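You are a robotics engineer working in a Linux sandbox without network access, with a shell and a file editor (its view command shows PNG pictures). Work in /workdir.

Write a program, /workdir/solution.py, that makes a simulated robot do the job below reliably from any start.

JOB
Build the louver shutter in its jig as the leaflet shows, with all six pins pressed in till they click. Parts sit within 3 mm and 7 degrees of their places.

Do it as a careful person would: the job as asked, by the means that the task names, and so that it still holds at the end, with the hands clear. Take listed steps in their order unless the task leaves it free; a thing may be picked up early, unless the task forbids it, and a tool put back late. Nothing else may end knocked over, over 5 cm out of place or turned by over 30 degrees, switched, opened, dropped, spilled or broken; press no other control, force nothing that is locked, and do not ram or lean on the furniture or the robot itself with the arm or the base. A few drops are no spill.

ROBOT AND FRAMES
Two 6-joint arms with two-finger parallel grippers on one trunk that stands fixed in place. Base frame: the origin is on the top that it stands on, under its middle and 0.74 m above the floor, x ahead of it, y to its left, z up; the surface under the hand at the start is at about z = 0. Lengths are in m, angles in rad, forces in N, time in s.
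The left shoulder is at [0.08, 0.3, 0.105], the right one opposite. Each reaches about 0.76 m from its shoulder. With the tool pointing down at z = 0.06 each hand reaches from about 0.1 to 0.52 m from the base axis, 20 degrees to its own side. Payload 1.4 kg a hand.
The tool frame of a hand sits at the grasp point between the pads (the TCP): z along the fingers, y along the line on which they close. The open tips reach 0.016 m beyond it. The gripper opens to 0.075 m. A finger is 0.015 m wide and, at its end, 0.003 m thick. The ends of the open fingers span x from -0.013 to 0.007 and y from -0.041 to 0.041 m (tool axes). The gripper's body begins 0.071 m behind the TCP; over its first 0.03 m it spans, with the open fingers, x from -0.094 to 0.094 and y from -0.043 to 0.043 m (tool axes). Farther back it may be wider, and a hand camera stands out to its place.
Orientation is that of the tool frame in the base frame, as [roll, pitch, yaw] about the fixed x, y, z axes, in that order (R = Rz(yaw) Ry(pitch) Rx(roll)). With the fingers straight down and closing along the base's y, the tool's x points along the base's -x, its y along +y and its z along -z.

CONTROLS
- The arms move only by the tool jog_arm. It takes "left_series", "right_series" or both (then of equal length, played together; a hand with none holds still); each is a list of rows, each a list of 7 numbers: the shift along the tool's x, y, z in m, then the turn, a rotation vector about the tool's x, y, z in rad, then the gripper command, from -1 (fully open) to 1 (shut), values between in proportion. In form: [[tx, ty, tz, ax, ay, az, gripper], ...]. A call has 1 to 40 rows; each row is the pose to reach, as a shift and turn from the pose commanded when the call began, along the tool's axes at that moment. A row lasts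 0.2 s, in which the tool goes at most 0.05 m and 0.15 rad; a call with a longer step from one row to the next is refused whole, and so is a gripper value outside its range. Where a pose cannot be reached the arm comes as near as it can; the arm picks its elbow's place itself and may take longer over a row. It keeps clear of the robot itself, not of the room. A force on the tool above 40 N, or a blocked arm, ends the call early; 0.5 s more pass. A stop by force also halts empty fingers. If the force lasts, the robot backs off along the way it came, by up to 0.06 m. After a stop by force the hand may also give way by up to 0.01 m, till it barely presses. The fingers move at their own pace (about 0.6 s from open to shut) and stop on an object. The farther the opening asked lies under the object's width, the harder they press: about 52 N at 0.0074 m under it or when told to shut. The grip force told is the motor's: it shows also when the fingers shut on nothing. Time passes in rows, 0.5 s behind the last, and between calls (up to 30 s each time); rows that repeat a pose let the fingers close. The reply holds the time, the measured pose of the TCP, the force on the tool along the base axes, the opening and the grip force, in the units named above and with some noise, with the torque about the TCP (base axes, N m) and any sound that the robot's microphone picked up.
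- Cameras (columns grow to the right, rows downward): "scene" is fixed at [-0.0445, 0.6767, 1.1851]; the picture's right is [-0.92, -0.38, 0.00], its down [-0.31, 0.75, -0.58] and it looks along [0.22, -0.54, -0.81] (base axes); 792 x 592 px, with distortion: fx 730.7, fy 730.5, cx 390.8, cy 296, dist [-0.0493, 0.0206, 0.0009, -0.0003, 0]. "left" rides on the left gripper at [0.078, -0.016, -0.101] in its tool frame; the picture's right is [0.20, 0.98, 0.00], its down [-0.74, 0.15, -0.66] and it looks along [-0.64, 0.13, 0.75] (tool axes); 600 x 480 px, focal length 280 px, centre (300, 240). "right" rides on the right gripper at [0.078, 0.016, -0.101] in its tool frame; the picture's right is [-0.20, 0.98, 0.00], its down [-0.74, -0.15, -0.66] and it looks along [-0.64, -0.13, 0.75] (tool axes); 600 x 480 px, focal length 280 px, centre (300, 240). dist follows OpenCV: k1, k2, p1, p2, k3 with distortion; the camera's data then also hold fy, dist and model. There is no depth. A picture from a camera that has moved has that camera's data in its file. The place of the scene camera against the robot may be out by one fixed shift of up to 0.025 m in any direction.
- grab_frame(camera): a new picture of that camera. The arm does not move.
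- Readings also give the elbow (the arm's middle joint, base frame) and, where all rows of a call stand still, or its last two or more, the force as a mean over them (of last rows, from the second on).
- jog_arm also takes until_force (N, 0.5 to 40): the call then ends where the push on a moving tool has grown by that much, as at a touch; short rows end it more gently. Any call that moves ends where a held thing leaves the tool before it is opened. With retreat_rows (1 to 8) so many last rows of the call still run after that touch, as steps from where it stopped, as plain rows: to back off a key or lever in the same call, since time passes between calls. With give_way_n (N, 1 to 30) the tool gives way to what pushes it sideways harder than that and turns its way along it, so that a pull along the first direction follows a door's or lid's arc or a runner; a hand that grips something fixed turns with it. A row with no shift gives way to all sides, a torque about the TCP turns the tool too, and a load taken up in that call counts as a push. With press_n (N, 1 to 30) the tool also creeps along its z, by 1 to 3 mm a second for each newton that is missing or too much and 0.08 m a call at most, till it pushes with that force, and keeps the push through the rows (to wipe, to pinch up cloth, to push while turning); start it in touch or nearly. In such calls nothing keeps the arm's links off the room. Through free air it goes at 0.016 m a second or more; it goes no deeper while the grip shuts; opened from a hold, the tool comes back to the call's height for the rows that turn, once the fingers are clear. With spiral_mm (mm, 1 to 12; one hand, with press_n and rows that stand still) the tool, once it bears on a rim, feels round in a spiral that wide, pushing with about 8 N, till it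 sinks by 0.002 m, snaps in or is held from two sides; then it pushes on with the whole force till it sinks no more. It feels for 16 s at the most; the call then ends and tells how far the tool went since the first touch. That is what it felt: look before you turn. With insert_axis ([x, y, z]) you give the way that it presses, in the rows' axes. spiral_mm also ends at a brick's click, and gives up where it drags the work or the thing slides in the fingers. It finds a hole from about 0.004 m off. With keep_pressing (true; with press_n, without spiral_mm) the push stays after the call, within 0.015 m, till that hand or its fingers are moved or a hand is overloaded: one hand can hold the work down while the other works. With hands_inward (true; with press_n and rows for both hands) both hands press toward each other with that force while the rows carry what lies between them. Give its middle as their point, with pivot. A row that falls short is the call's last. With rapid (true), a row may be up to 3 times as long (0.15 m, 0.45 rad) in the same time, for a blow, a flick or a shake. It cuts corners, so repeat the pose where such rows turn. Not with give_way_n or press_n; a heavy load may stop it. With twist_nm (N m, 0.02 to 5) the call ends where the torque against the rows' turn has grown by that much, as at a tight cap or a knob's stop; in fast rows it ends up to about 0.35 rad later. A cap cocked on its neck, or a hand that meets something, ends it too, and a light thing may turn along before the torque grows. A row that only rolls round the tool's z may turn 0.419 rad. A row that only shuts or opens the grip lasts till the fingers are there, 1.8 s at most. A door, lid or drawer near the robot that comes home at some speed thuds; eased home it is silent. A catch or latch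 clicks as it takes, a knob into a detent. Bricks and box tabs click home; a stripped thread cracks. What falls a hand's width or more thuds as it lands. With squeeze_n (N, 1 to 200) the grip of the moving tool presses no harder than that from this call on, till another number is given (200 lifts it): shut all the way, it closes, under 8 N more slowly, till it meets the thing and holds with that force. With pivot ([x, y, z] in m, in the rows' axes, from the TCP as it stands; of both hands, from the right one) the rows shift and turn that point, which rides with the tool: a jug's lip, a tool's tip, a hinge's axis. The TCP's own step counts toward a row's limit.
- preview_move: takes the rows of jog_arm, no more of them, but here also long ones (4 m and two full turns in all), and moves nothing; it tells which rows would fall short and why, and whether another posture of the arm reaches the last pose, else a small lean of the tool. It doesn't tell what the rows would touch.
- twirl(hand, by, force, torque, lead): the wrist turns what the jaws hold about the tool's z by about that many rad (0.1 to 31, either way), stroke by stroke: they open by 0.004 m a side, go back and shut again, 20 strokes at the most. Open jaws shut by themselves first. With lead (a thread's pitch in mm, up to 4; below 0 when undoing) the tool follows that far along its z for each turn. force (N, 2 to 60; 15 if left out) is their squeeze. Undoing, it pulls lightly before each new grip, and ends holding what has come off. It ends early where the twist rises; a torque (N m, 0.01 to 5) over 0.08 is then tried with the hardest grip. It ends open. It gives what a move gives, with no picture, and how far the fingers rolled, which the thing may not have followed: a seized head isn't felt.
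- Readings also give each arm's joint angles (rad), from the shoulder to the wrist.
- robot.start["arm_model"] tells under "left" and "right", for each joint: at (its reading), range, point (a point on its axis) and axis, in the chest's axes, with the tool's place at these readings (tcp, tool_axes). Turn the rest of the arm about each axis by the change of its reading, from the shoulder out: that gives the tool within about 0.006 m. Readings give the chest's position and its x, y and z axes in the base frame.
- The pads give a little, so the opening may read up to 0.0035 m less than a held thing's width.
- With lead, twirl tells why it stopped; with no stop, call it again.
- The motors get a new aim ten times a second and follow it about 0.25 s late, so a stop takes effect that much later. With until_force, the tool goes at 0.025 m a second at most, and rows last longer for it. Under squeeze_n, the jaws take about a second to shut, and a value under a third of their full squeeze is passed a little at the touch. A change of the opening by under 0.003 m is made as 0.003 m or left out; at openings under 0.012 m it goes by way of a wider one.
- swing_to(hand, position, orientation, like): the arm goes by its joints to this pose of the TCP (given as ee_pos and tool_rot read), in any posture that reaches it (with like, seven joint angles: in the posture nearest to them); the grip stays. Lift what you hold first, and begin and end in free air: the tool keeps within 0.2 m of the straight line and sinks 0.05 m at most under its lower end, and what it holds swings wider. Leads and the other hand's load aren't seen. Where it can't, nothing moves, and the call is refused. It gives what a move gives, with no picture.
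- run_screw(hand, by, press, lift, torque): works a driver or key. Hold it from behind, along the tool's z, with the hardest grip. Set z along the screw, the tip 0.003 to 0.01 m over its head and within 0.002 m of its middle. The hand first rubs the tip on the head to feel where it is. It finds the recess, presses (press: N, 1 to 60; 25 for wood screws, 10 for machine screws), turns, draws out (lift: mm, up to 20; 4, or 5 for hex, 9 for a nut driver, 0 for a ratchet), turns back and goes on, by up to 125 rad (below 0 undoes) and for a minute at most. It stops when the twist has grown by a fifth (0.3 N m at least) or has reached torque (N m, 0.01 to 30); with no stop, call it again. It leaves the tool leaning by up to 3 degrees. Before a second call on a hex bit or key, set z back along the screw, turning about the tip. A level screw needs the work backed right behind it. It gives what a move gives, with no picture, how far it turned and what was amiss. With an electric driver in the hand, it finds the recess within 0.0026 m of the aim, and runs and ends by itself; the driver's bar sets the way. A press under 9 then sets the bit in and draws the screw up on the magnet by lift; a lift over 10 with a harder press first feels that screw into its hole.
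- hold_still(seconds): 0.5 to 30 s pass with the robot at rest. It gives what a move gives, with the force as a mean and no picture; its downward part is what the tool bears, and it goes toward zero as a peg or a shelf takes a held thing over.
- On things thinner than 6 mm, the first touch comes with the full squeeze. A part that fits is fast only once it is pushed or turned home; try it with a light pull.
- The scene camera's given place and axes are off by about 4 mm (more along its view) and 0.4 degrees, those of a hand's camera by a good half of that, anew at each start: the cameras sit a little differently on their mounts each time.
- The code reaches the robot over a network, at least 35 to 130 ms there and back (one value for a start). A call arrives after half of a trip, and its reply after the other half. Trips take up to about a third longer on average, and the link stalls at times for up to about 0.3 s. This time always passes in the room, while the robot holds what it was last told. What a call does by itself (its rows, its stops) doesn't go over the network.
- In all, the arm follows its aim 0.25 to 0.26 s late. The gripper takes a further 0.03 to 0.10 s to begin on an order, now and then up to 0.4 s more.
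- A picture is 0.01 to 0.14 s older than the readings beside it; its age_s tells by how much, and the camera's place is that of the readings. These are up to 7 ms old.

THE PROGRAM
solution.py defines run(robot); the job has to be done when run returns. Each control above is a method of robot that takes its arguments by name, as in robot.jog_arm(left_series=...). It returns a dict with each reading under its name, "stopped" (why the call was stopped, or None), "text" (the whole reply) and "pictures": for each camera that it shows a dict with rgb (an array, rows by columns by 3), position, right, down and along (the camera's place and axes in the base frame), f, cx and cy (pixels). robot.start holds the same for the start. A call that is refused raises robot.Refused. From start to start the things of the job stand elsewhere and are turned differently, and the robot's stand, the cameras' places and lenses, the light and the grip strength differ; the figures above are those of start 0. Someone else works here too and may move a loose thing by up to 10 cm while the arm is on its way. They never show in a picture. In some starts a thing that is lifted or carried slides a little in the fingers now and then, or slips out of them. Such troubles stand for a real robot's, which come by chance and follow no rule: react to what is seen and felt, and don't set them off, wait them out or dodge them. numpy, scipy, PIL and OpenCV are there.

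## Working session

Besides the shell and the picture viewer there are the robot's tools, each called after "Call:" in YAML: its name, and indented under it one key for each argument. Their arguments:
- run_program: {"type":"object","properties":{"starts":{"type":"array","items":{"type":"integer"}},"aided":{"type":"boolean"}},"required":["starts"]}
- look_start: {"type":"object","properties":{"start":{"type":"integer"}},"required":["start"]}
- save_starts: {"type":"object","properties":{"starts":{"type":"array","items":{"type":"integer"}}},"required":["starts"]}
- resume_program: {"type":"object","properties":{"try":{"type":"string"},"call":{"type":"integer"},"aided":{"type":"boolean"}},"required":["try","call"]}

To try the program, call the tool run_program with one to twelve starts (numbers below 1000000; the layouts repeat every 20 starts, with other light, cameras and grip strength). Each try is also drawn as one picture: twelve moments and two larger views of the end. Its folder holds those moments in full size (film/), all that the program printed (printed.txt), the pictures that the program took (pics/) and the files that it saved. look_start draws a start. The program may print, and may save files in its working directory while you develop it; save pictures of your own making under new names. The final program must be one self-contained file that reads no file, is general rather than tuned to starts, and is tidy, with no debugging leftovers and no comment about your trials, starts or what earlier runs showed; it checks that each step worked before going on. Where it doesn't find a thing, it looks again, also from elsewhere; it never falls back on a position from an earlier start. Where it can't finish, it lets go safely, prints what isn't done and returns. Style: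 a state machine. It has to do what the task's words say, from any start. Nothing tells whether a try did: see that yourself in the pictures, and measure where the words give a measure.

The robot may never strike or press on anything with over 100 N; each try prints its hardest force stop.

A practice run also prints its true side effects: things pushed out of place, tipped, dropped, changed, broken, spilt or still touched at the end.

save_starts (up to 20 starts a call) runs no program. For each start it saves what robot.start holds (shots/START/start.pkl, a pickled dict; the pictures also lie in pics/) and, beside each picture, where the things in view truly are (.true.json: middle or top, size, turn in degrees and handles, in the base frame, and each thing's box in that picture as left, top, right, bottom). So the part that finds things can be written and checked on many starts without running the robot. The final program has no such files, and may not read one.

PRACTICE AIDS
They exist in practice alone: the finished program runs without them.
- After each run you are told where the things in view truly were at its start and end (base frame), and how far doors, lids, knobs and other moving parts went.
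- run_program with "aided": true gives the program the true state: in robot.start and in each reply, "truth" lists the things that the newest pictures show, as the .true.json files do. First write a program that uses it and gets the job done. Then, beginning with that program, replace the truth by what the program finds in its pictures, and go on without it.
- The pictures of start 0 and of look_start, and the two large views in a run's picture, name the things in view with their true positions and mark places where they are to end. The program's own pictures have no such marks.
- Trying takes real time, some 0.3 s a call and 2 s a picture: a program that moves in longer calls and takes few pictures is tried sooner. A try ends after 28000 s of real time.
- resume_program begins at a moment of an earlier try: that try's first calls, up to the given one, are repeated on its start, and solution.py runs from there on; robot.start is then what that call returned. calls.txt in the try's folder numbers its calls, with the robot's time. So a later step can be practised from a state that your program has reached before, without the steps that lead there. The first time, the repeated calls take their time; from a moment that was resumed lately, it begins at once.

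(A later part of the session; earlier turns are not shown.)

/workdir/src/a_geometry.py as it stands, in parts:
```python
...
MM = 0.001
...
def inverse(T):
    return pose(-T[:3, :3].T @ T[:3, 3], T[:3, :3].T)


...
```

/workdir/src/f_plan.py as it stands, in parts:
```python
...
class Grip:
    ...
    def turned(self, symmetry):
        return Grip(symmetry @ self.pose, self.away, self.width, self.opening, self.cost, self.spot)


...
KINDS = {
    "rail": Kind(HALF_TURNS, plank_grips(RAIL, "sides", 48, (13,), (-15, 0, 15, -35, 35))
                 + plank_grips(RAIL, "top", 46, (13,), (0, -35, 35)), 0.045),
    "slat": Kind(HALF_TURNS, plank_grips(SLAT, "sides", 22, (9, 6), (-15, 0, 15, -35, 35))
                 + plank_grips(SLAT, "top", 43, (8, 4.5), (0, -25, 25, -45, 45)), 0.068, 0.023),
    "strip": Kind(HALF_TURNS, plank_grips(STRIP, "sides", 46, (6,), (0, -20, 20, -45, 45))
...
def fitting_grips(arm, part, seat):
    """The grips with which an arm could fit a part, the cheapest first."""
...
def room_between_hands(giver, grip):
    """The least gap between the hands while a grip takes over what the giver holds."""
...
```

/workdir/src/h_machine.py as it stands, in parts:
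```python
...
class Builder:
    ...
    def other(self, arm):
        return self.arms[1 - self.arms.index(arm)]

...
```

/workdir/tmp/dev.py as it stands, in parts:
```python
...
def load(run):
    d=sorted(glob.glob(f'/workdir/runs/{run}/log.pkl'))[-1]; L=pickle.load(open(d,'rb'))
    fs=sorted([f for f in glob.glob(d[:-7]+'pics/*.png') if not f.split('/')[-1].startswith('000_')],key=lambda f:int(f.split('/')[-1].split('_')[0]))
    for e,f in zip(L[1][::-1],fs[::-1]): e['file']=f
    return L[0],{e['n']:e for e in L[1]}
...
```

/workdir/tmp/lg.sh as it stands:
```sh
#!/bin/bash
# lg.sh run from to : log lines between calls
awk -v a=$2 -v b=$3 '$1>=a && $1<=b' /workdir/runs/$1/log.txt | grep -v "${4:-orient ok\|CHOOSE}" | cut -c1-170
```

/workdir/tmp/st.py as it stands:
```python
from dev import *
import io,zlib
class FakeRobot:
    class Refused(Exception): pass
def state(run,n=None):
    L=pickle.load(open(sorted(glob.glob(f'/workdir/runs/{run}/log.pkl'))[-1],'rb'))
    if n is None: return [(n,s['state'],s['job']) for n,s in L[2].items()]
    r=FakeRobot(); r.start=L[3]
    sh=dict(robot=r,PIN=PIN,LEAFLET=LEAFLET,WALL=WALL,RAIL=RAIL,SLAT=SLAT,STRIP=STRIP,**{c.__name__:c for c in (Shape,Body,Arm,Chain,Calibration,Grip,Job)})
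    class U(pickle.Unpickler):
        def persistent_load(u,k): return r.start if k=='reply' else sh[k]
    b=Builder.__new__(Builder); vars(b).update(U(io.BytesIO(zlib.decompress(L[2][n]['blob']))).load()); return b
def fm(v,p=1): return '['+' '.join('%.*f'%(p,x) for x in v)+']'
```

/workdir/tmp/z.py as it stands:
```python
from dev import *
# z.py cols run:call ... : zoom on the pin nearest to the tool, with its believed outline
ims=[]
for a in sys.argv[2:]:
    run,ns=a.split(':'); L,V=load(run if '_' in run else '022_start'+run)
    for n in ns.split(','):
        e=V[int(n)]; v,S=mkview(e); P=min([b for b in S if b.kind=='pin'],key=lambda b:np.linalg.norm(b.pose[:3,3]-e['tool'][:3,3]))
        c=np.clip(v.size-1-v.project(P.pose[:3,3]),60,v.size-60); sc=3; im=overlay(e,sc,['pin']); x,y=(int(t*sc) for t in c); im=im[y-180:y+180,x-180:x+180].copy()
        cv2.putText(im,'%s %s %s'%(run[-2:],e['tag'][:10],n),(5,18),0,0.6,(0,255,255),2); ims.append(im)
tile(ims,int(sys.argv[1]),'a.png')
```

View /workdir/runs/022_start5/pics/000_scene.png

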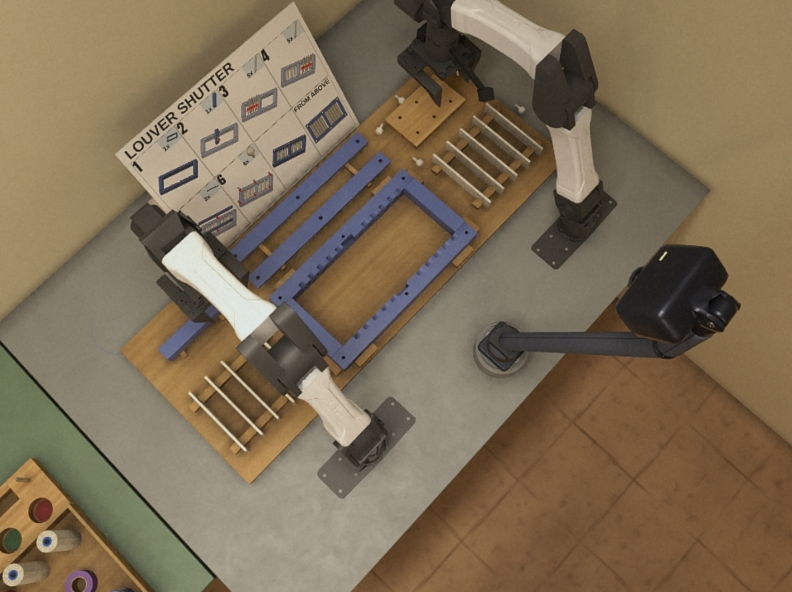

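```bash
cd /workdir; tmp/lg.sh 022_start7 291 300 "CHOOSE"; tmp/lg.sh 022_start5 167 179 "CHOOSE\|orient";  tmp/lg.sh 022_start9 170 181 "CHOOSE\|orient"; cd tmp; export OMP_NUM_THREADS=1; python - <<'EOF'
from st import *
for run,ns in (('1',(162,164,165,166)),('7',(297,298,299)),('5',(176,177,178)),('9',(178,179,180))):
    L,V=load('022_start'+run)
    for c in L:
        if c[0]=='call' and c[1] in ns:
            h='left' if 'left_series' in c[3] else 'right'
            print(run,c[1],h,len(c[3].get(h+'_series',[])),c[4][h+'_ee_pos'],c[4][h+'_wrist_force'],c[4][h+'_opening'])
EOF
rm a.png; python z.py 4 7:293,296 5:175 9:177
```

```text
291    r search orient ok 216 0.82 [0.0 -0.8 0.1 0.0 -0.1 -0.2]
291   FOUND pin [125.0 -423.8 19.4] [-41 -81 -42] doubt 0.5
291 FETCH t=643 cpu=30 pin 4 
291   plan right shank -0.00 [125.0 -423.8 19.4] [-0.02 0.02 -1.00]
293    r sight<pick_up<pick_up<fetch< orient ok 216 0.94 [-0.5 1.1 0.2 0.1 0.1 0.2]
293       pin at [125.5 -424.3 19.4] ok 58 1.00 56 / 58 1.00 56 [0.4 -0.4 0.1 1.2 0.9 0.1]
294    r settle<pick_up<pick_up<fetch miss [0.7 -0.2 0.8 -0.2 -0.2 0.1] F [-1.3 0.4 0.1] 0.014
295    r settle<pick_up<pick_up<fetch miss [-0.6 0.4 -0.1 0.2 0.1 -0.1] F [-1.1 0.6 -0.5] 0.014
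296    r sight<pick_up<pick_up<fetch< orient ok 198 0.91 [-0.5 0.3 -0.0 0.1 0.1 -0.0]
296       pin at [125.4 -424.4 19.6] ok 63 1.00 57 / 63 1.00 58 [-0.0 -0.1 0.1 0.5 0.4 -0.3]
297    r pick_up<pick_up<fetch miss [0.3 0.3 1.1 0.0 0.0 -0.1] F [-3.4 2.4 0.2] 0.0144
300 RECOVER t=665 cpu=30 pin 4 the fingers do not have the pin as planned
167       pin held ok 35 0.78 23 / 36 0.80 23 [-0.6 0.1 0.1 -0.0 0.7 -0.0]
167 ROUTE t=361 cpu=21 pin 3 
167 HAND_OVER t=361 cpu=21 pin 3 
167   plan shank 0.45 [14.9 41.3 190.2] [0.00 -0.97 -0.23]
169       pin held ok 44 0.94 32 / 43 0.90 31 [0.2 -0.1 -0.1 -0.0 0.1 -0.1]
171       pin at [15.1 44.8 193.1] ok 42 0.82 18 / 53 0.80 31 [4.7 -1.9 -5.9 -0.7 0.2 -1.5]
172    l settle<hand_over<hand_over<r miss [0.1 0.0 -1.7 0.5 -0.1 0.1] F [1.5 1.3 0.9] 0.0145
173    l settle<hand_over<hand_over<r miss [-0.3 0.3 -1.8 0.3 0.2 0.1] F [0.4 0.1 -1.3] 0.0145
174    l settle<hand_over<hand_over<r miss [0.6 0.3 -0.7 0.2 -0.1 0.1] F [1.4 -0.3 -1.0] 0.0145
175       pin at [15.0 45.1 193.3] ok 51 0.84 33 / 49 0.80 33 [0.1 0.1 -0.3 0.0 -0.0 0.0]
176    l hand_over<hand_over miss [3.5 2.8 -0.1 0.5 -0.5 0.6] F [0.5 10.8 -1.6] 0.0145
179 RECOVER t=395 cpu=22 pin 3 the fingers do not have the pin as planned
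170       pin held ok 33 0.59 10 / 35 0.62 11 [-0.5 0.0 0.6 -0.0 -0.5 -0.0]
170 ROUTE t=378 cpu=19 pin 3 
170 HAND_OVER t=378 cpu=19 pin 3 
170   plan shank 0.45 [-15.6 76.9 202.3] [0.22 -0.94 -0.27]
172       pin held ok 44 0.79 24 / 47 0.84 27 [-0.0 -0.0 0.1 -0.0 -0.0 -0.1]
174       pin at [-15.8 80.7 206.8] ok 51 0.84 21 / 52 0.80 37 [2.8 -1.0 -5.5 0.1 -0.5 0.4]
175    l settle<hand_over<hand_over<r miss [0.3 0.8 0.7 -0.2 -0.2 0.0] F [0.5 -0.4 0.9] 0.0144
176    l settle<hand_over<hand_over<r miss [-0.8 -0.4 -0.4 -0.1 0.1 -0.0] F [-0.8 -0.3 -0.1] 0.0144
177       pin at [-16.1 80.5 206.6] ok 44 0.71 22 / 45 0.73 24 [0.0 0.4 0.2 -0.0 -0.0 -0.1]
178    l hand_over<hand_over miss [0.9 1.7 -0.3 0.1 -0.1 0.3] F [-0.8 13.7 -0.6] 0.0144
181 RECOVER t=406 cpu=20 pin 3 the fingers do not have the pin as planned
1 162 right 12 [0.2607, -0.4163, 0.0323] [-1.0, -0.2, -0.7] 0.0145
1 164 right 16 [0.2578, -0.415, 0.025] [0.4, 0.7, 22.9] 0.0145
1 165 right 3 [0.263, -0.4173, 0.0232] [1.0, 0.7, 15.5] 0.0
1 166 right 3 [0.2612, -0.4174, 0.0201] [-0.8, -0.3, 2.1] 0.0139
7 297 right 16 [0.4143, -0.4475, 0.0318] [-3.4, 2.4, 0.2] 0.0144
7 298 right 3 [0.4144, -0.4473, 0.0318] [1.1, -1.0, 1.4] 0.0136
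7 299 right 3 [0.4144, -0.4476, 0.0319] [1.8, -0.9, 1.2] 0.0136
5 176 left 17 [0.3056, 0.1023, 0.1881] [0.5, 10.8, -1.6] 0.0145
5 177 left 3 [0.3044, 0.1019, 0.1872] [0.9, 13.7, -0.5] 0.0
5 178 left 3 [0.3049, 0.102, 0.1867] [5.5, 14.3, -0.7] 0.0141
9 178 left 17 [0.2783, 0.1381, 0.1966] [-0.8, 13.7, -0.6] 0.0144
9 179 left 3 [0.2798, 0.1386, 0.1957] [1.7, 17.0, 1.0] 0.0
9 180 left 3 [0.2812, 0.1391, 0.1961] [-1.4, 12.0, 0.0] 0.0138
```

```bash
cd /workdir/tmp; export OMP_NUM_THREADS=1; cat > p1.py <<'EOF'
from st import *
for run,n in (('1',106),('9',153),('9',360),('9',413),('7',229),('5',167),('9',170),('7',152),('1',134)):
    b=state('022_start'+run,n); g=b.holder; t=b.other(g); kind=KINDS['pin']
    print(run,n,g.side,g.grip.spot,'%.2f'%g.grip.cost,'in hand',fm(g.in_hand[:3,3]/MM),fm(g.in_hand[:3,2],2),'planned',fm(inverse(g.grip.pose)[:3,3]/MM),fm(inverse(g.grip.pose)[:3,2],2))
    relays=[(x.cost,x) for x in kind.basic_grips if x.spot in('sides','shank') and x.cost<0.45]
    for name,w in (('fit',fitting_grips(t,g.held,b.seat)),('relay',relays)):
        print('   ',name,[('%.2f'%c,'%.1f'%(max(room_between_hands(g,x.turned(s)) for s in kind.symmetries[::3])/MM)) for c,x in w])
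for x in kind.basic_grips: print(x.spot,'%.2f'%x.cost,fm(inverse(x.pose)[:3,3]/MM),fm(inverse(x.pose)[:3,2],2),end=' | ')
EOF
python p1.py
```

```text
1 106 right shank 0.69 in hand [12.0 -0.0 5.7] [0.86 -0.00 -0.50] planned [12.5 0.0 6.6] [0.87 0.00 -0.50]
    fit [('0.44', '-1.1'), ('0.48', '-1.1'), ('0.92', '-0.7'), ('1.47', '0.2'), ('2.09', '7.3'), ('2.58', '7.0')]
    relay [('0.17', '-0.5'), ('0.09', '-0.5'), ('0.39', '-0.4'), ('-0.00', '-0.5'), ('0.30', '-0.5'), ('0.22', '-0.5'), ('0.45', '-0.5')]
9 153 right head 0.00 in hand [3.3 -0.0 10.7] [-1.00 0.00 -0.01] planned [6.5 -0.0 10.5] [-1.00 0.00 -0.00]
    fit [('0.37', '-1.8'), ('0.83', '-0.9'), ('0.85', '-0.8'), ('1.00', '-0.1'), ('1.32', '-0.8'), ('1.77', '-0.8')]
    relay [('0.17', '0.4'), ('0.09', '-0.0'), ('0.39', '-0.1'), ('-0.00', '-1.0'), ('0.30', '-0.9'), ('0.22', '0.1'), ('0.45', '0.5')]
9 360 right shank 0.69 in hand [11.9 0.1 6.1] [0.87 0.00 -0.50] planned [12.5 0.0 6.6] [0.87 0.00 -0.50]
    fit [('0.09', '-1.2'), ('0.37', '-0.6'), ('0.45', '-1.1'), ('0.82', '0.6'), ('1.32', '7.1'), ('1.77', '6.9')]
    relay [('0.17', '-0.6'), ('0.09', '-0.6'), ('0.39', '-0.5'), ('-0.00', '-0.6'), ('0.30', '-0.6'), ('0.22', '-0.6'), ('0.45', '-0.6')]
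9 413 right head 0.35 in hand [7.7 0.0 11.5] [-0.69 0.00 0.73] planned [6.6 0.0 9.3] [-0.77 0.00 0.64]
    fit [('0.37', '0.6'), ('0.40', '0.6'), ('0.76', '0.4'), ('0.82', '0.6'), ('1.32', '0.8'), ('1.77', '1.3')]
    relay [('0.17', '1.6'), ('0.09', '0.1'), ('0.39', '1.2'), ('-0.00', '-0.7'), ('0.30', '-0.3'), ('0.22', '0.1'), ('0.45', '1.6')]
7 229 right head 0.35 in hand [6.1 -0.1 8.3] [-0.77 0.00 0.64] planned [6.6 0.0 9.3] [-0.77 0.00 0.64]
    fit [('0.72', '-0.1'), ('0.83', '-0.1'), ('1.33', '0.1'), ('1.78', '0.6')]
    relay [('0.17', '0.2'), ('0.09', '-0.5'), ('0.39', '-0.1'), ('-0.00', '-0.7'), ('0.30', '-0.2'), ('0.22', '-0.7'), ('0.45', '0.9')]
5 167 right head 0.09 in hand [5.5 0.1 10.8] [-0.98 0.00 0.18] planned [6.5 -0.0 10.5] [-0.98 0.00 0.17]
    fit [('0.37', '-0.5'), ('0.63', '-0.1'), ('0.83', '-0.1'), ('0.85', '-0.1'), ('1.33', '-0.1'), ('1.78', '-0.1')]
    relay [('0.17', '0.5'), ('0.09', '0.4'), ('0.39', '0.6'), ('-0.00', '-0.0'), ('0.30', '-0.0'), ('0.22', '1.8'), ('0.45', '2.3')]
9 170 right head 0.09 in hand [6.5 0.0 11.9] [-0.99 0.00 0.17] planned [6.5 -0.0 10.5] [-0.98 0.00 0.17]
    fit [('0.37', '-0.7'), ('0.83', '-0.0'), ('0.85', '-0.0'), ('1.00', '-0.0'), ('1.32', '-0.0'), ('1.77', '-0.0')]
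    relay [('0.17', '1.6'), ('0.09', '1.3'), ('0.39', '1.5'), ('-0.00', '0.9'), ('0.30', '1.1'), ('0.22', '3.0'), ('0.45', '3.6')]
7 152 right head 0.00 in hand [7.4 -0.0 9.9] [-1.00 0.00 0.02] planned [6.5 -0.0 10.5] [-1.00 0.00 -0.00]
    fit [('0.71', '-2.0'), ('0.83', '-1.0'), ('1.33', '-0.7'), ('1.78', '-0.7')]
    relay [('0.17', '3.1'), ('0.09', '2.6'), ('0.39', '2.9'), ('-0.00', '2.5'), ('0.30', '2.5'), ('0.22', '3.0'), ('0.45', '3.2')]
1 134 right shank -0.00 in hand [10.5 0.1 10.1] [1.00 0.00 -0.02] planned [9.2 0.0 10.5] [1.00 0.00 -0.00]
    fit [('0.44', '5.2'), ('0.48', '4.9'), ('0.92', '5.4'), ('1.47', '5.1'), ('2.09', '5.1'), ('2.58', '5.1')]
    relay [('0.17', '-0.6'), ('0.09', '-0.6'), ('0.39', '-0.6'), ('-0.00', '-0.6'), ('0.30', '-0.6'), ('0.22', '-0.6'), ('0.45', '-0.6')]
shank 0.17 [9.4 0.0 15.4] [0.94 0.00 0.34] | head 1.67 [-10.7 0.0 8.1] [0.94 0.00 0.34] | head 1.97 [-8.6 0.0 10.5] [0.94 0.00 0.34] | shank 0.09 [9.7 0.0 13.0] [0.98 0.00 0.17] | head 1.59 [-9.0 0.0 9.7] [0.98 0.00 0.17] | shank 0.39 [9.4 0.0 14.5] [0.98 0.00 0.17] | head 1.89 [-7.8 0.0 11.5] [0.98 0.00 0.17] | shank -0.00 [9.2 0.0 10.5] [1.00 0.00 -0.00] | head 1.50 [-8.7 0.0 10.5] [1.00 0.00 -0.00] | shank 0.30 [9.2 0.0 12.0] [1.00 0.00 -0.00] | head 1.80 [-7.0 0.0 12.0] [1.00 0.00 -0.00] | shank 0.22 [10.4 0.0 9.8] [0.98 0.00 -0.17] | head 1.59 [-6.6 0.0 12.8] [0.98 0.00 -0.17] | shank 0.52 [10.4 0.0 11.3] [0.98 0.00 -0.17] | head 1.89 [-5.4 0.0 14.1] [0.98 0.00 -0.17] | shank 0.45 [11.5 0.0 8.5] [0.94 0.00 -0.34] | head 1.67 [-5.0 0.0 14.6] [0.94 0.00 -0.34] | shank 0.75 [11.6 0.0 10.1] [0.94 0.00 -0.34] | head 1.97 [6.3 0.0 12.0] [0.94 0.00 -0.34] | shank 0.69 [12.5 0.0 6.6] [0.87 0.00 -0.50] | head 1.76 [4.9 0.0 10.9] [0.87 0.00 -0.50] | shank 0.99 [12.6 0.0 8.2] [0.87 0.00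 -0.50] | head 2.06 [5.7 0.0 12.2] [0.87 0.00 -0.50] | head 1.85 [4.2 0.0 11.3] [0.77 0.00 -0.64] | head 2.15 [5.1 0.0 12.5] [0.77 0.00 -0.64] | head 0.17 [6.8 -0.0 14.5] [-0.94 0.00 -0.34] | head 0.47 [-4.3 -0.0 12.0] [-0.94 0.00 -0.34] | head 0.09 [7.0 -0.0 12.5] [-0.98 0.00 -0.17] | head 0.39 [6.8 -0.0 14.0] [-0.98 0.00 -0.17] | head 0.00 [6.5 -0.0 10.5] [-1.00 0.00 -0.00] | head 0.30 [6.5 -0.0 12.0] [-1.00 0.00 -0.00] | shank 1.01 [-13.4 0.0 14.0] [-0.98 0.00 0.17] | head 0.09 [6.5 -0.0 10.5] [-0.98 0.00 0.17] | shank 1.31 [-12.2 0.0 15.3] [-0.98 0.00 0.17] | head 0.39 [6.5 -0.0 12.0] [-0.98 0.00 0.17] | shank 0.94 [-10.1 0.0 16.4] [-0.94 0.00 0.34] | head 0.17 [6.4 -0.0 10.4] [-0.94 0.00 0.34] | head 0.47 [6.5 -0.0 12.0] [-0.94 0.00 0.34] | head 0.26 [6.4 -0.0 10.0] [-0.87 0.00 0.50] | head 0.56 [6.5 0.0 11.7] [-0.87 0.00 0.50] | head 0.35 [6.6 0.0 9.3] [-0.77 0.00 0.64] | head 0.65 [6.6 0.0 11.3] [-0.77 0.00 0.64] | end 0.00 [1.0 0.0 17.0] [0.00 0.00 -1.00] | end 0.09 [2.5 0.0 17.8] [-0.17 0.00 -0.98] | end 0.37 [4.1 0.0 18.2] [-0.34 0.00 -0.94] | end 0.82 [5.6 0.0 18.0] [-0.50 0.00 -0.87] | end 1.32 [6.7 0.0 17.7] [-0.62 0.00 -0.79] | end 1.77 [7.3 0.0 17.3] [-0.69 0.00 -0.72] | 
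```

```bash
cd /workdir; ls; wc -l src/*; cat build.sh; ls tmp | head -80
```

```text
build.sh
dev
pics
runs
shots
solution.py
src
start0
tmp
  172 src/a_geometry.py
  166 src/b_model.py
  441 src/c_vision.py
  159 src/d_chain.py
  277 src/e_arm.py
  273 src/f_plan.py
  282 src/g_skills.py
  264 src/h_machine.py
 2034 total
#!/bin/bash
# build.sh [dev files...] : concatenates the modules (and dev files) into solution.py
cd /workdir; cat src/[a-y]_*.py "$@" > solution.py; python -c "import ast;ast.parse(open('solution.py').read())" && wc -l solution.py
a.png
an.py
b.png
ba.pkl
c1.py
c2.py
cams.pkl
dev.py
e1.py
ed.py
fake.py
fake2.py
g1.py
g2.py
g3.py
h1.py
h2.py
h3.py
h4.py
h5.py
jig0.py
k1.py
k2.py
k3.py
k4.py
k5.py
kin.py
lg.sh
log.pkl
log.txt
m.py
mkmodes.py
mkres.py
mont.py
mont0.png
mont12.png
mont18.png
mont6.png
p1.py
pz.py
q1.py
q2.py
q3.py
r1.py
s1.py
s2.py
s3.py
s4.py
self.pkl
src_ctx3
src_ctx4
src_ctx5
st.py
t1.py
t10.py
t2.py
t3.py
t4.py
t5.py
t6.py
t7.py
t8.py
t9.py
u1.py
u2.py
v.py
views.pkl
w1.py
z.py
zz.py
```

```bash
cd /workdir; cat src/a_geometry.py src/b_model.py
```

```text
from contextlib import contextmanager
from copy import copy
from functools import lru_cache
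from itertools import product

import cv2
import numpy as np
from scipy.ndimage import gaussian_filter1d, maximum_filter1d
from scipy.spatial.transform import Rotation

MM = 0.001
DEG = np.pi / 180
X, Y, Z = np.eye(3)
DOWN = np.diag([-1.0, 1.0, -1.0])
SIDES = (-1, 1)
RANDOM = np.random.default_rng(0)


# ---------------------------------------------------------------- rigid motions

def turn(vector):
    return cv2.Rodrigues(np.asarray(vector, float))[0]


def turn_of(matrix):
    return Rotation.from_matrix(matrix).as_rotvec()


def turns(axis, angles):
    cross, angles = np.cross(np.eye(3), axis), np.asarray(angles)[..., None, None]
    return np.eye(3) + np.sin(angles) * cross + (1 - np.cos(angles)) * (cross @ cross)


def unit(v):
    return v / np.maximum(np.linalg.norm(v, axis=-1, keepdims=True), 1e-12)


def pose(position=(0, 0, 0), rotation=None):
    T = np.eye(4)
    T[:3, 3] = position
    if rotation is not None:
        T[:3, :3] = rotation
    return T


def poses(positions, rotations):
    T = np.tile(np.eye(4), (len(positions), 1, 1))
    T[:, :3, 3], T[:, :3, :3] = positions, rotations
    return T


def inverse(T):
    return pose(-T[:3, :3].T @ T[:3, 3], T[:3, :3].T)


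def apply(T, points):
    return np.asarray(points) @ T[:3, :3].T + T[:3, 3]


def apply_each(stack, points):
    return points @ np.swapaxes(stack[..., :3, :3], -1, -2) + stack[..., None, :3, 3]


def shifted(T, vector):
    return pose(T[:3, 3] + vector, T[:3, :3])


def about(point, delta):
    """The motion that turns by delta[3:] about a point and shifts it by delta[:3]."""
    R = turn(delta[3:])
    return pose(point - R @ point + delta[:3], R)


def gap(A, B):
    """Shift and turn that take pose A to pose B."""
    return np.r_[B[:3, 3] - A[:3, 3], turn_of(B[:3, :3] @ A[:3, :3].T)]


def between(A, B, share):
    return about(A[:3, 3], share * gap(A, B)) @ A


def spread(shift, tilt, axes=None):
    """Covariance of a pose from its deviations in mm and degrees along the given axes."""
    C = np.diag(np.r_[np.broadcast_to(shift, 3) * MM, np.broadcast_to(tilt, 3) * DEG] ** 2)
    B = np.kron(np.eye(2), np.eye(3) if axes is None else axes)
    return B @ C @ B.T


def upright(yaw=0.0, pitch=0.0):
    """Fingers down, camera behind them as seen along yaw; pitch swings the fingertips ahead."""
    return turn(yaw * Z) @ turn(-pitch * Y) @ DOWN


# ---------------------------------------------------------------- solids

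WOOD, CREAM, GREY, BLUE = range(4)
TINTS = np.array([0, 0.42, 0.54, 1.0])      # how much bluer than the wood each material looks


class Shape:
    """Boxes that hide things and points along edges that a camera can find (given in mm)."""

    def __init__(self, material, rounding=0.0):
        self.material, self.rounding = material, rounding * MM
        self.boxes = np.zeros((0, 2, 3))
        self.edges = np.zeros((0, 5, 3))    # point, direction, the two faces' normals, extras
        self.hulls = []                     # points all over each convex piece of a turned part

    def add_edge(self, start, end, face, other_face, recess=False, step=3.0):
        start, end = np.array(start, float), np.array(end, float)
        count = max(int(np.linalg.norm(end - start) / step), 1)
        rows = np.zeros((count, 5, 3))
        rows[:, 0] = (start + np.outer((np.arange(count) + 0.5) / count, end - start)) * MM
        rows[:, 1:4] = unit(end - start), face, other_face
        rows[:, 4, 0], rows[:, 4, 1], rows[:, 4, 2] = recess, np.arange(count) - count // 2, step * MM
        self.edges = np.concatenate([self.edges, rows])
        return self

    def add_box(self, x, y, z, edges=True, top_only=False, step=3.0):
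        span = np.sort(np.array([x, y, z], float), axis=1)
        corner = self.rounding / MM * np.array([0.7, -0.7])
        self.boxes = np.concatenate([self.boxes, span.T[None] * MM])
        for axis in range(3 if edges else 0):
            a, b = sorted(((axis + 1) % 3, (axis + 2) % 3))
            for i, j in ((0, 0), (0, 1), (1, 0), (1, 1)):
                if top_only and (b != 2 or j == 0):
                    continue
                ends = np.zeros((2, 3))
                ends[:, axis], ends[:, a], ends[:, b] = span[axis] + corner, span[a, i], span[b, j]
                self.add_edge(*ends, np.eye(3)[b] * (2 * j - 1), np.eye(3)[a] * (2 * i - 1),
                              step=min(step, np.ptp(ends[:, axis]) / 3.1))
        return self

    def add_hole(self, centre, radius, face=Z):
        for angle in np.arange(12) * np.pi / 6:
            out = np.cos(angle) * X + np.sin(angle) * Y
            point, along = np.array(centre) + radius * out, np.cross(Z, out)
            self.add_edge(point - along, point + along, face, -out, recess=True)
        return self

    def add_turned(self, *profile):
        angles = np.arange(24) * np.pi / 12
        self.hulls.append(np.array([(r * np.cos(a), r * np.sin(a), z) for z, r in profile for a in angles]) * MM)
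        heights, radii = np.transpose(profile)
        side = 0.9 * radii.max() * np.array(SIDES)
        return self.add_box(side, side, (heights.min(), heights.max()), edges=False)

    @property
    def filling(self):
        """Points all through the shape's bounds, in the order of its length."""
        low, high = self.boxes.min((0, 1)), self.boxes.max((0, 1))
        counts = 6 * int(1 + (high - low)[0] / 0.045), 3, 3
        return np.array(list(product(*map(np.linspace, low, high, counts))))

    @property
    def points(self):
        return np.concatenate([self.edges[::3, 0]] + [hull[::3] for hull in self.hulls])


class Body:
    """A shape somewhere; a fixed one serves as a landmark."""

    def __init__(self, kind, shape, place=None, fixed=False):
        self.kind, self.shape, self.fixed = kind, shape, fixed
        self.pose = np.eye(4) if place is None else place
        self.fitted = False                 # it is in the frame and goes where that goes
        self.aloft = False                  # it is in a hand, lit from any side and with anything behind it
        self.rest = self.pose               # where it last lay
        self.strayed = False                # it has left its holder and may lie askew
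        self.doubt = 0.0                    # a cost that puts it behind its like
        self.leeway = 0.0                   # how much closer than usual the fingers may come to its neighbours


# ---------------------------------------------------------------- the kit
# The world frame is the jig's: its origin lies on the table under the middle of the shutter,
# x points away from the robot and y to its left.

BOARD_TOP, FRAME_TOP, BLOCK_TOP = 12.0, 40.7, 27.7                  # mm
STRIP_TOP = FRAME_TOP + 7
BLOCK_MIDDLE = (161.8, -320.0)
LIPS = [first - 24.49 * k for first in (128.54, -41.92) for k in range(5)]      # left bay, right bay
FRAME_PLAY = spread((0.7, 0.7, 0.001), (0.001, 0.001, 0.2))


def jig_shape():
    shape = Shape(WOOD).add_box((-117.5, 240.8), (-449, 449), (0, BOARD_TOP), top_only=True)
    x, y = BLOCK_MIDDLE

    def add_block(across, along, top):
        shape.add_box(across, along, (BOARD_TOP, top), top_only=True)

    add_block((x - 45, x + 45), (y - 75, y + 75), BLOCK_TOP)
    for s in SIDES:
        for k in (-1, 0, 1):
            shape.add_hole((x + 25 * s, y + 50 * k, BLOCK_TOP), 3.2)
        add_block((x - 25, x + 25), (320 + 45.1 * s, 320 + 54.9 * s), 21.5)
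        add_block((126.8, 232), (115 * s, 125 * s), 23.4)
        for t in SIDES:
            add_block((47.1 * t, 62.9 * t), (230 * s, 430 * s), 24.3)
            add_block((101.4 * t, 114.9 * t), (110 * s, 160 * s), 25.4)
            add_block((55 * t, 94.7 * t), (186.3 * s, 200.9 * s), 25.4)
    return shape


def frame_shape():
    shape = Shape(BLUE)
    inner, back, outer, bay, end, pocket = 67.9, 76.9, 100.1, 155.1, 184.9, 14.26
    low, top, end_top = BOARD_TOP, FRAME_TOP, 44.4
    for s in SIDES:
        shape.add_box((s * inner, s * outer), (-end, end), (low, top), edges=False)
        shape.add_box((-inner, inner), (s * bay, s * end), (low, end_top), edges=False)
        shape.add_edge((s * outer, -end, top), (s * outer, end, top), Z, s * X)
        shape.add_edge((s * outer, -end, low), (s * outer, end, low), -Z, s * X)
        shape.add_edge((s * inner, -bay, low), (s * inner, bay, low), -Z, -s * X)
        shape.add_edge((s * back, -pocket, top), (s * back, pocket, top), Z, -s * X, recess=True)
        for k in (-1, 0, 1):
            shape.add_hole((84 * s, 170 * k, top), 2.96)
        for t in SIDES:
            y = s * (end if t > 0 else bay)
            shape.add_edge((s * inner, t * end, top), (s * outer, t * end, top), Z, t * Y)
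            shape.add_edge((s * inner, t * pocket, top), (s * back, t * pocket, top), Z, -t * Y, recess=True)
            shape.add_edge((s * outer, t * end, low), (s * outer, t * end, top), s * X, t * Y)
            shape.add_edge((-inner, y, end_top), (inner, y, end_top), Z, s * t * Y)
            shape.add_edge((-inner, y, low), (inner, y, low), -Z, s * t * Y)
        for k, lip in enumerate(LIPS):
            shape.add_edge((s * inner, lip, top), (s * back, lip, top), Z, -Y, recess=True, step=2.5)
            shape.add_edge((s * back, lip, top), (s * back, lip - 7, top), Z, -s * X, recess=True)
            shape.add_edge((s * inner, lip + 1, top), (s * inner, lip + (10 if k % 5 else 25), top), Z, -s * X, step=2.5)
    return shape


def plank(material, length, width, height):
    return Shape(material, 1.5 if material == CREAM else 0.7).add_box((-length / 2, length / 2), (-width / 2, width / 2), (-height / 2, height / 2))


def strip_shape():
    shape = plank(BLUE, 370, 32, 7)
    for k in (-1, 0, 1):
        for face in (Z, -Z):
            shape.add_hole(170 * k * X + 3.5 * face, 3.5, face)
    return shape


def place(x, y, z, rotation=None):
    return pose(np.array([x, y, z]) * MM, rotation)


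# Every long part has its length along its own x; the fingers close along its y.
SLAT, RAIL, STRIP = plank(CREAM, 152, 5, 31), plank(BLUE, 152, 28, 26), strip_shape()
LEAFLET = Shape(CREAM).add_box((0, 60), (-215, 215), (0, 300), edges=False)
WALL = Shape(WOOD).add_box((-600, 600), (-700, -600), (0, 900), edges=False)
# A pin has its origin under its head and its z from the point to the head.
PIN = Shape(CREAM).add_turned((0, 7.5), (8, 7.5), (9.3, 6), (10.2, 3.5), (10.5, 0)).add_turned((-15.5, 1.1), (-11.8, 2.8), (0, 2.8))
LENGTHWISE = turn(90 * DEG * Z)
RAIL_SEAT = place(0, 0, 27.9)
SLAT_SEATS = [place(0, lip + 7.3, 27.4, turn(45 * DEG * X)) for lip in LIPS]
STRIP_SEATS = [place(84 * s, 0, FRAME_TOP + 3.5, LENGTHWISE) for s in SIDES]
PIN_SEATS = [place(84 * s, 170 * k, STRIP_TOP) for k in (1, -1, 0) for s in SIDES]


# ---------------------------------------------------------------- the hand (tool frame, mm)

TIP = 15.5 * MM                             # how far the fingers reach beyond the tool point
TIP_CORNERS = np.array([(-5 * MM, 0, TIP), (7 * MM, 0, TIP)])
FULL_OPENING = 75 * MM
FINGER_FRONT = 7.0
FINGER_LEVELS = np.array([                  # z, x of the back edge, thickness
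    (15.5, -5, 2.8), (-2.2, -19.7, 5.8), (-12, -28.6, 7.5), (-35.6, -53, 17.3),
    (-45.6, -84, 21.5), (-50, -94, 23.3), (-71, -94, 27)])
FINGER_OUTLINE = np.array([                 # as the hand's camera sees it; y counts from the pad
    (7.11, 23.27, -50), (7.08, 7.51, -12.06), (7, 2.73, 15.04), (7, 0, 14.79),
    (-4.49, 0, 14.91), (-19.68, 0.27, -2.2), (-50.13, 2.44, -35.6)])
HAND_BOXES = (((-94, 20), (-45, 45), (-101, -71)), ((-80, 0), (-35, 35), (-200, -101)), ((20, 98), (-30, 30), (-124, -96)))
HAND_CORNERS = np.array([corner for box in HAND_BOXES for corner in product(*box)]) * MM


def finger_slice(z, side, opening, step=None):
    """Points round a finger at one level: its corners, or a point every step mm."""
    back, thickness = (np.interp(-z, -FINGER_LEVELS[:, 0], FINGER_LEVELS[:, k]) for k in (1, 2))
    count = 2 if step is None else int((FINGER_FRONT - back) / step) + 2
    return [(x, side * (opening / MM / 2 + y), z) for x in np.linspace(back, FINGER_FRONT, count) for y in (0, thickness)]


@lru_cache(maxsize=None)
def hand_points(opening_mm):
    levels = (15.5, 12, 8, 4, 0, -5, -12, -20, -28, -35.6, -45.6, -50, -60)
    points = [p for side in SIDES for z in levels for p in finger_slice(z, side, opening_mm * MM, 4 + (15.5 - z) / 6)]
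    points += [p for box in HAND_BOXES for p in product(*(np.linspace(*span, n) for span, n in zip(box, (5, 4, 2))))]
    return np.array(points) * MM


@lru_cache(maxsize=None)
def hand_shape(opening_mm):
    shape = Shape(GREY)
    levels = (15.5, 12, 8, 4, 0, -6, -13, -22, -35.6, -50, -71)
    for side, (high, low) in product(SIDES, zip(levels, levels[1:])):
        corners = np.array(finger_slice((2 * low + high) / 3, side, opening_mm * MM))
        shape.add_box(corners[[0, -1], 0], corners[[0, -1], 1], (low, high), edges=False)
    for box in HAND_BOXES:
        shape.add_box(*box, edges=False)
    return shape


def hand_mask(view, opening):
    """The pixels that the hand covers in a view given in its tool frame."""
    mask = np.zeros(view.rgb.shape[:2], np.uint8)
    hulls = [finger_slice(a, side, opening) + finger_slice(b, side, opening)
             for side in SIDES for a, b in zip(FINGER_LEVELS[:, 0], FINGER_LEVELS[1:, 0])]
    hulls += [list(product((-94, 20), (-47, 47), (-101, -68))), list(product((-94, 12), (-60, 60), (-110, -76))),
              list(product((-94, 12), (0, 50), (-71, -62))), list(product((-94, 12), (-50, 0), (-71, -62)))]
    for hull in hulls:
        cv2.fillConvexPoly(mask, cv2.convexHull(np.rint(view.project(np.array(hull) * MM)).astype(np.int32)), 1)
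    return cv2.dilate(mask, np.ones((5, 5))) > 0


def clearance(points, bodies, table=True):
    """Distance from each point to the nearest of the bodies or the table."""
    flat = points.reshape(-1, 3)
    nearest = flat[:, 2] + (0 if table else 1)
    for body in bodies if len(flat) else ():
        local = ((flat - body.pose[:3, 3]) @ body.pose[:3, :3]).T
        bounds = local.min(1), local.max(1)
        for low, high in body.shape.boxes:
            if np.max(np.maximum(low - bounds[1], bounds[0] - high)) < 0.04:
                outside = np.maximum(low[:, None] - local, local - high[:, None])
                distance = np.sqrt(np.sum(np.maximum(outside, 0) ** 2, 0)) + np.minimum(outside.max(0), 0)
                nearest = np.minimum(nearest, distance)
    return np.minimum(nearest, 0.04).reshape(points.shape[:-1])


def kit():
    """The work place with the frame in its jig, and the long parts where the jig has their holders."""
    return ([Body("jig", jig_shape(), fixed=True), Body("frame", frame_shape(), fixed=True),
             Body("leaflet", LEAFLET, place(238, 0, 0, turn(30 * DEG * Y))), Body("wall", WALL),
             Body("rail", RAIL, place(162, 320, 34.8, LENGTHWISE))]
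            + [Body("slat", SLAT, place(0, s * (250 + 40 * k), 27.5)) for s in (1, -1) for k in range(5)]
            + [Body("strip", STRIP, place(x, 0, 27.4, LENGTHWISE)) for x in (147, 211)])
```

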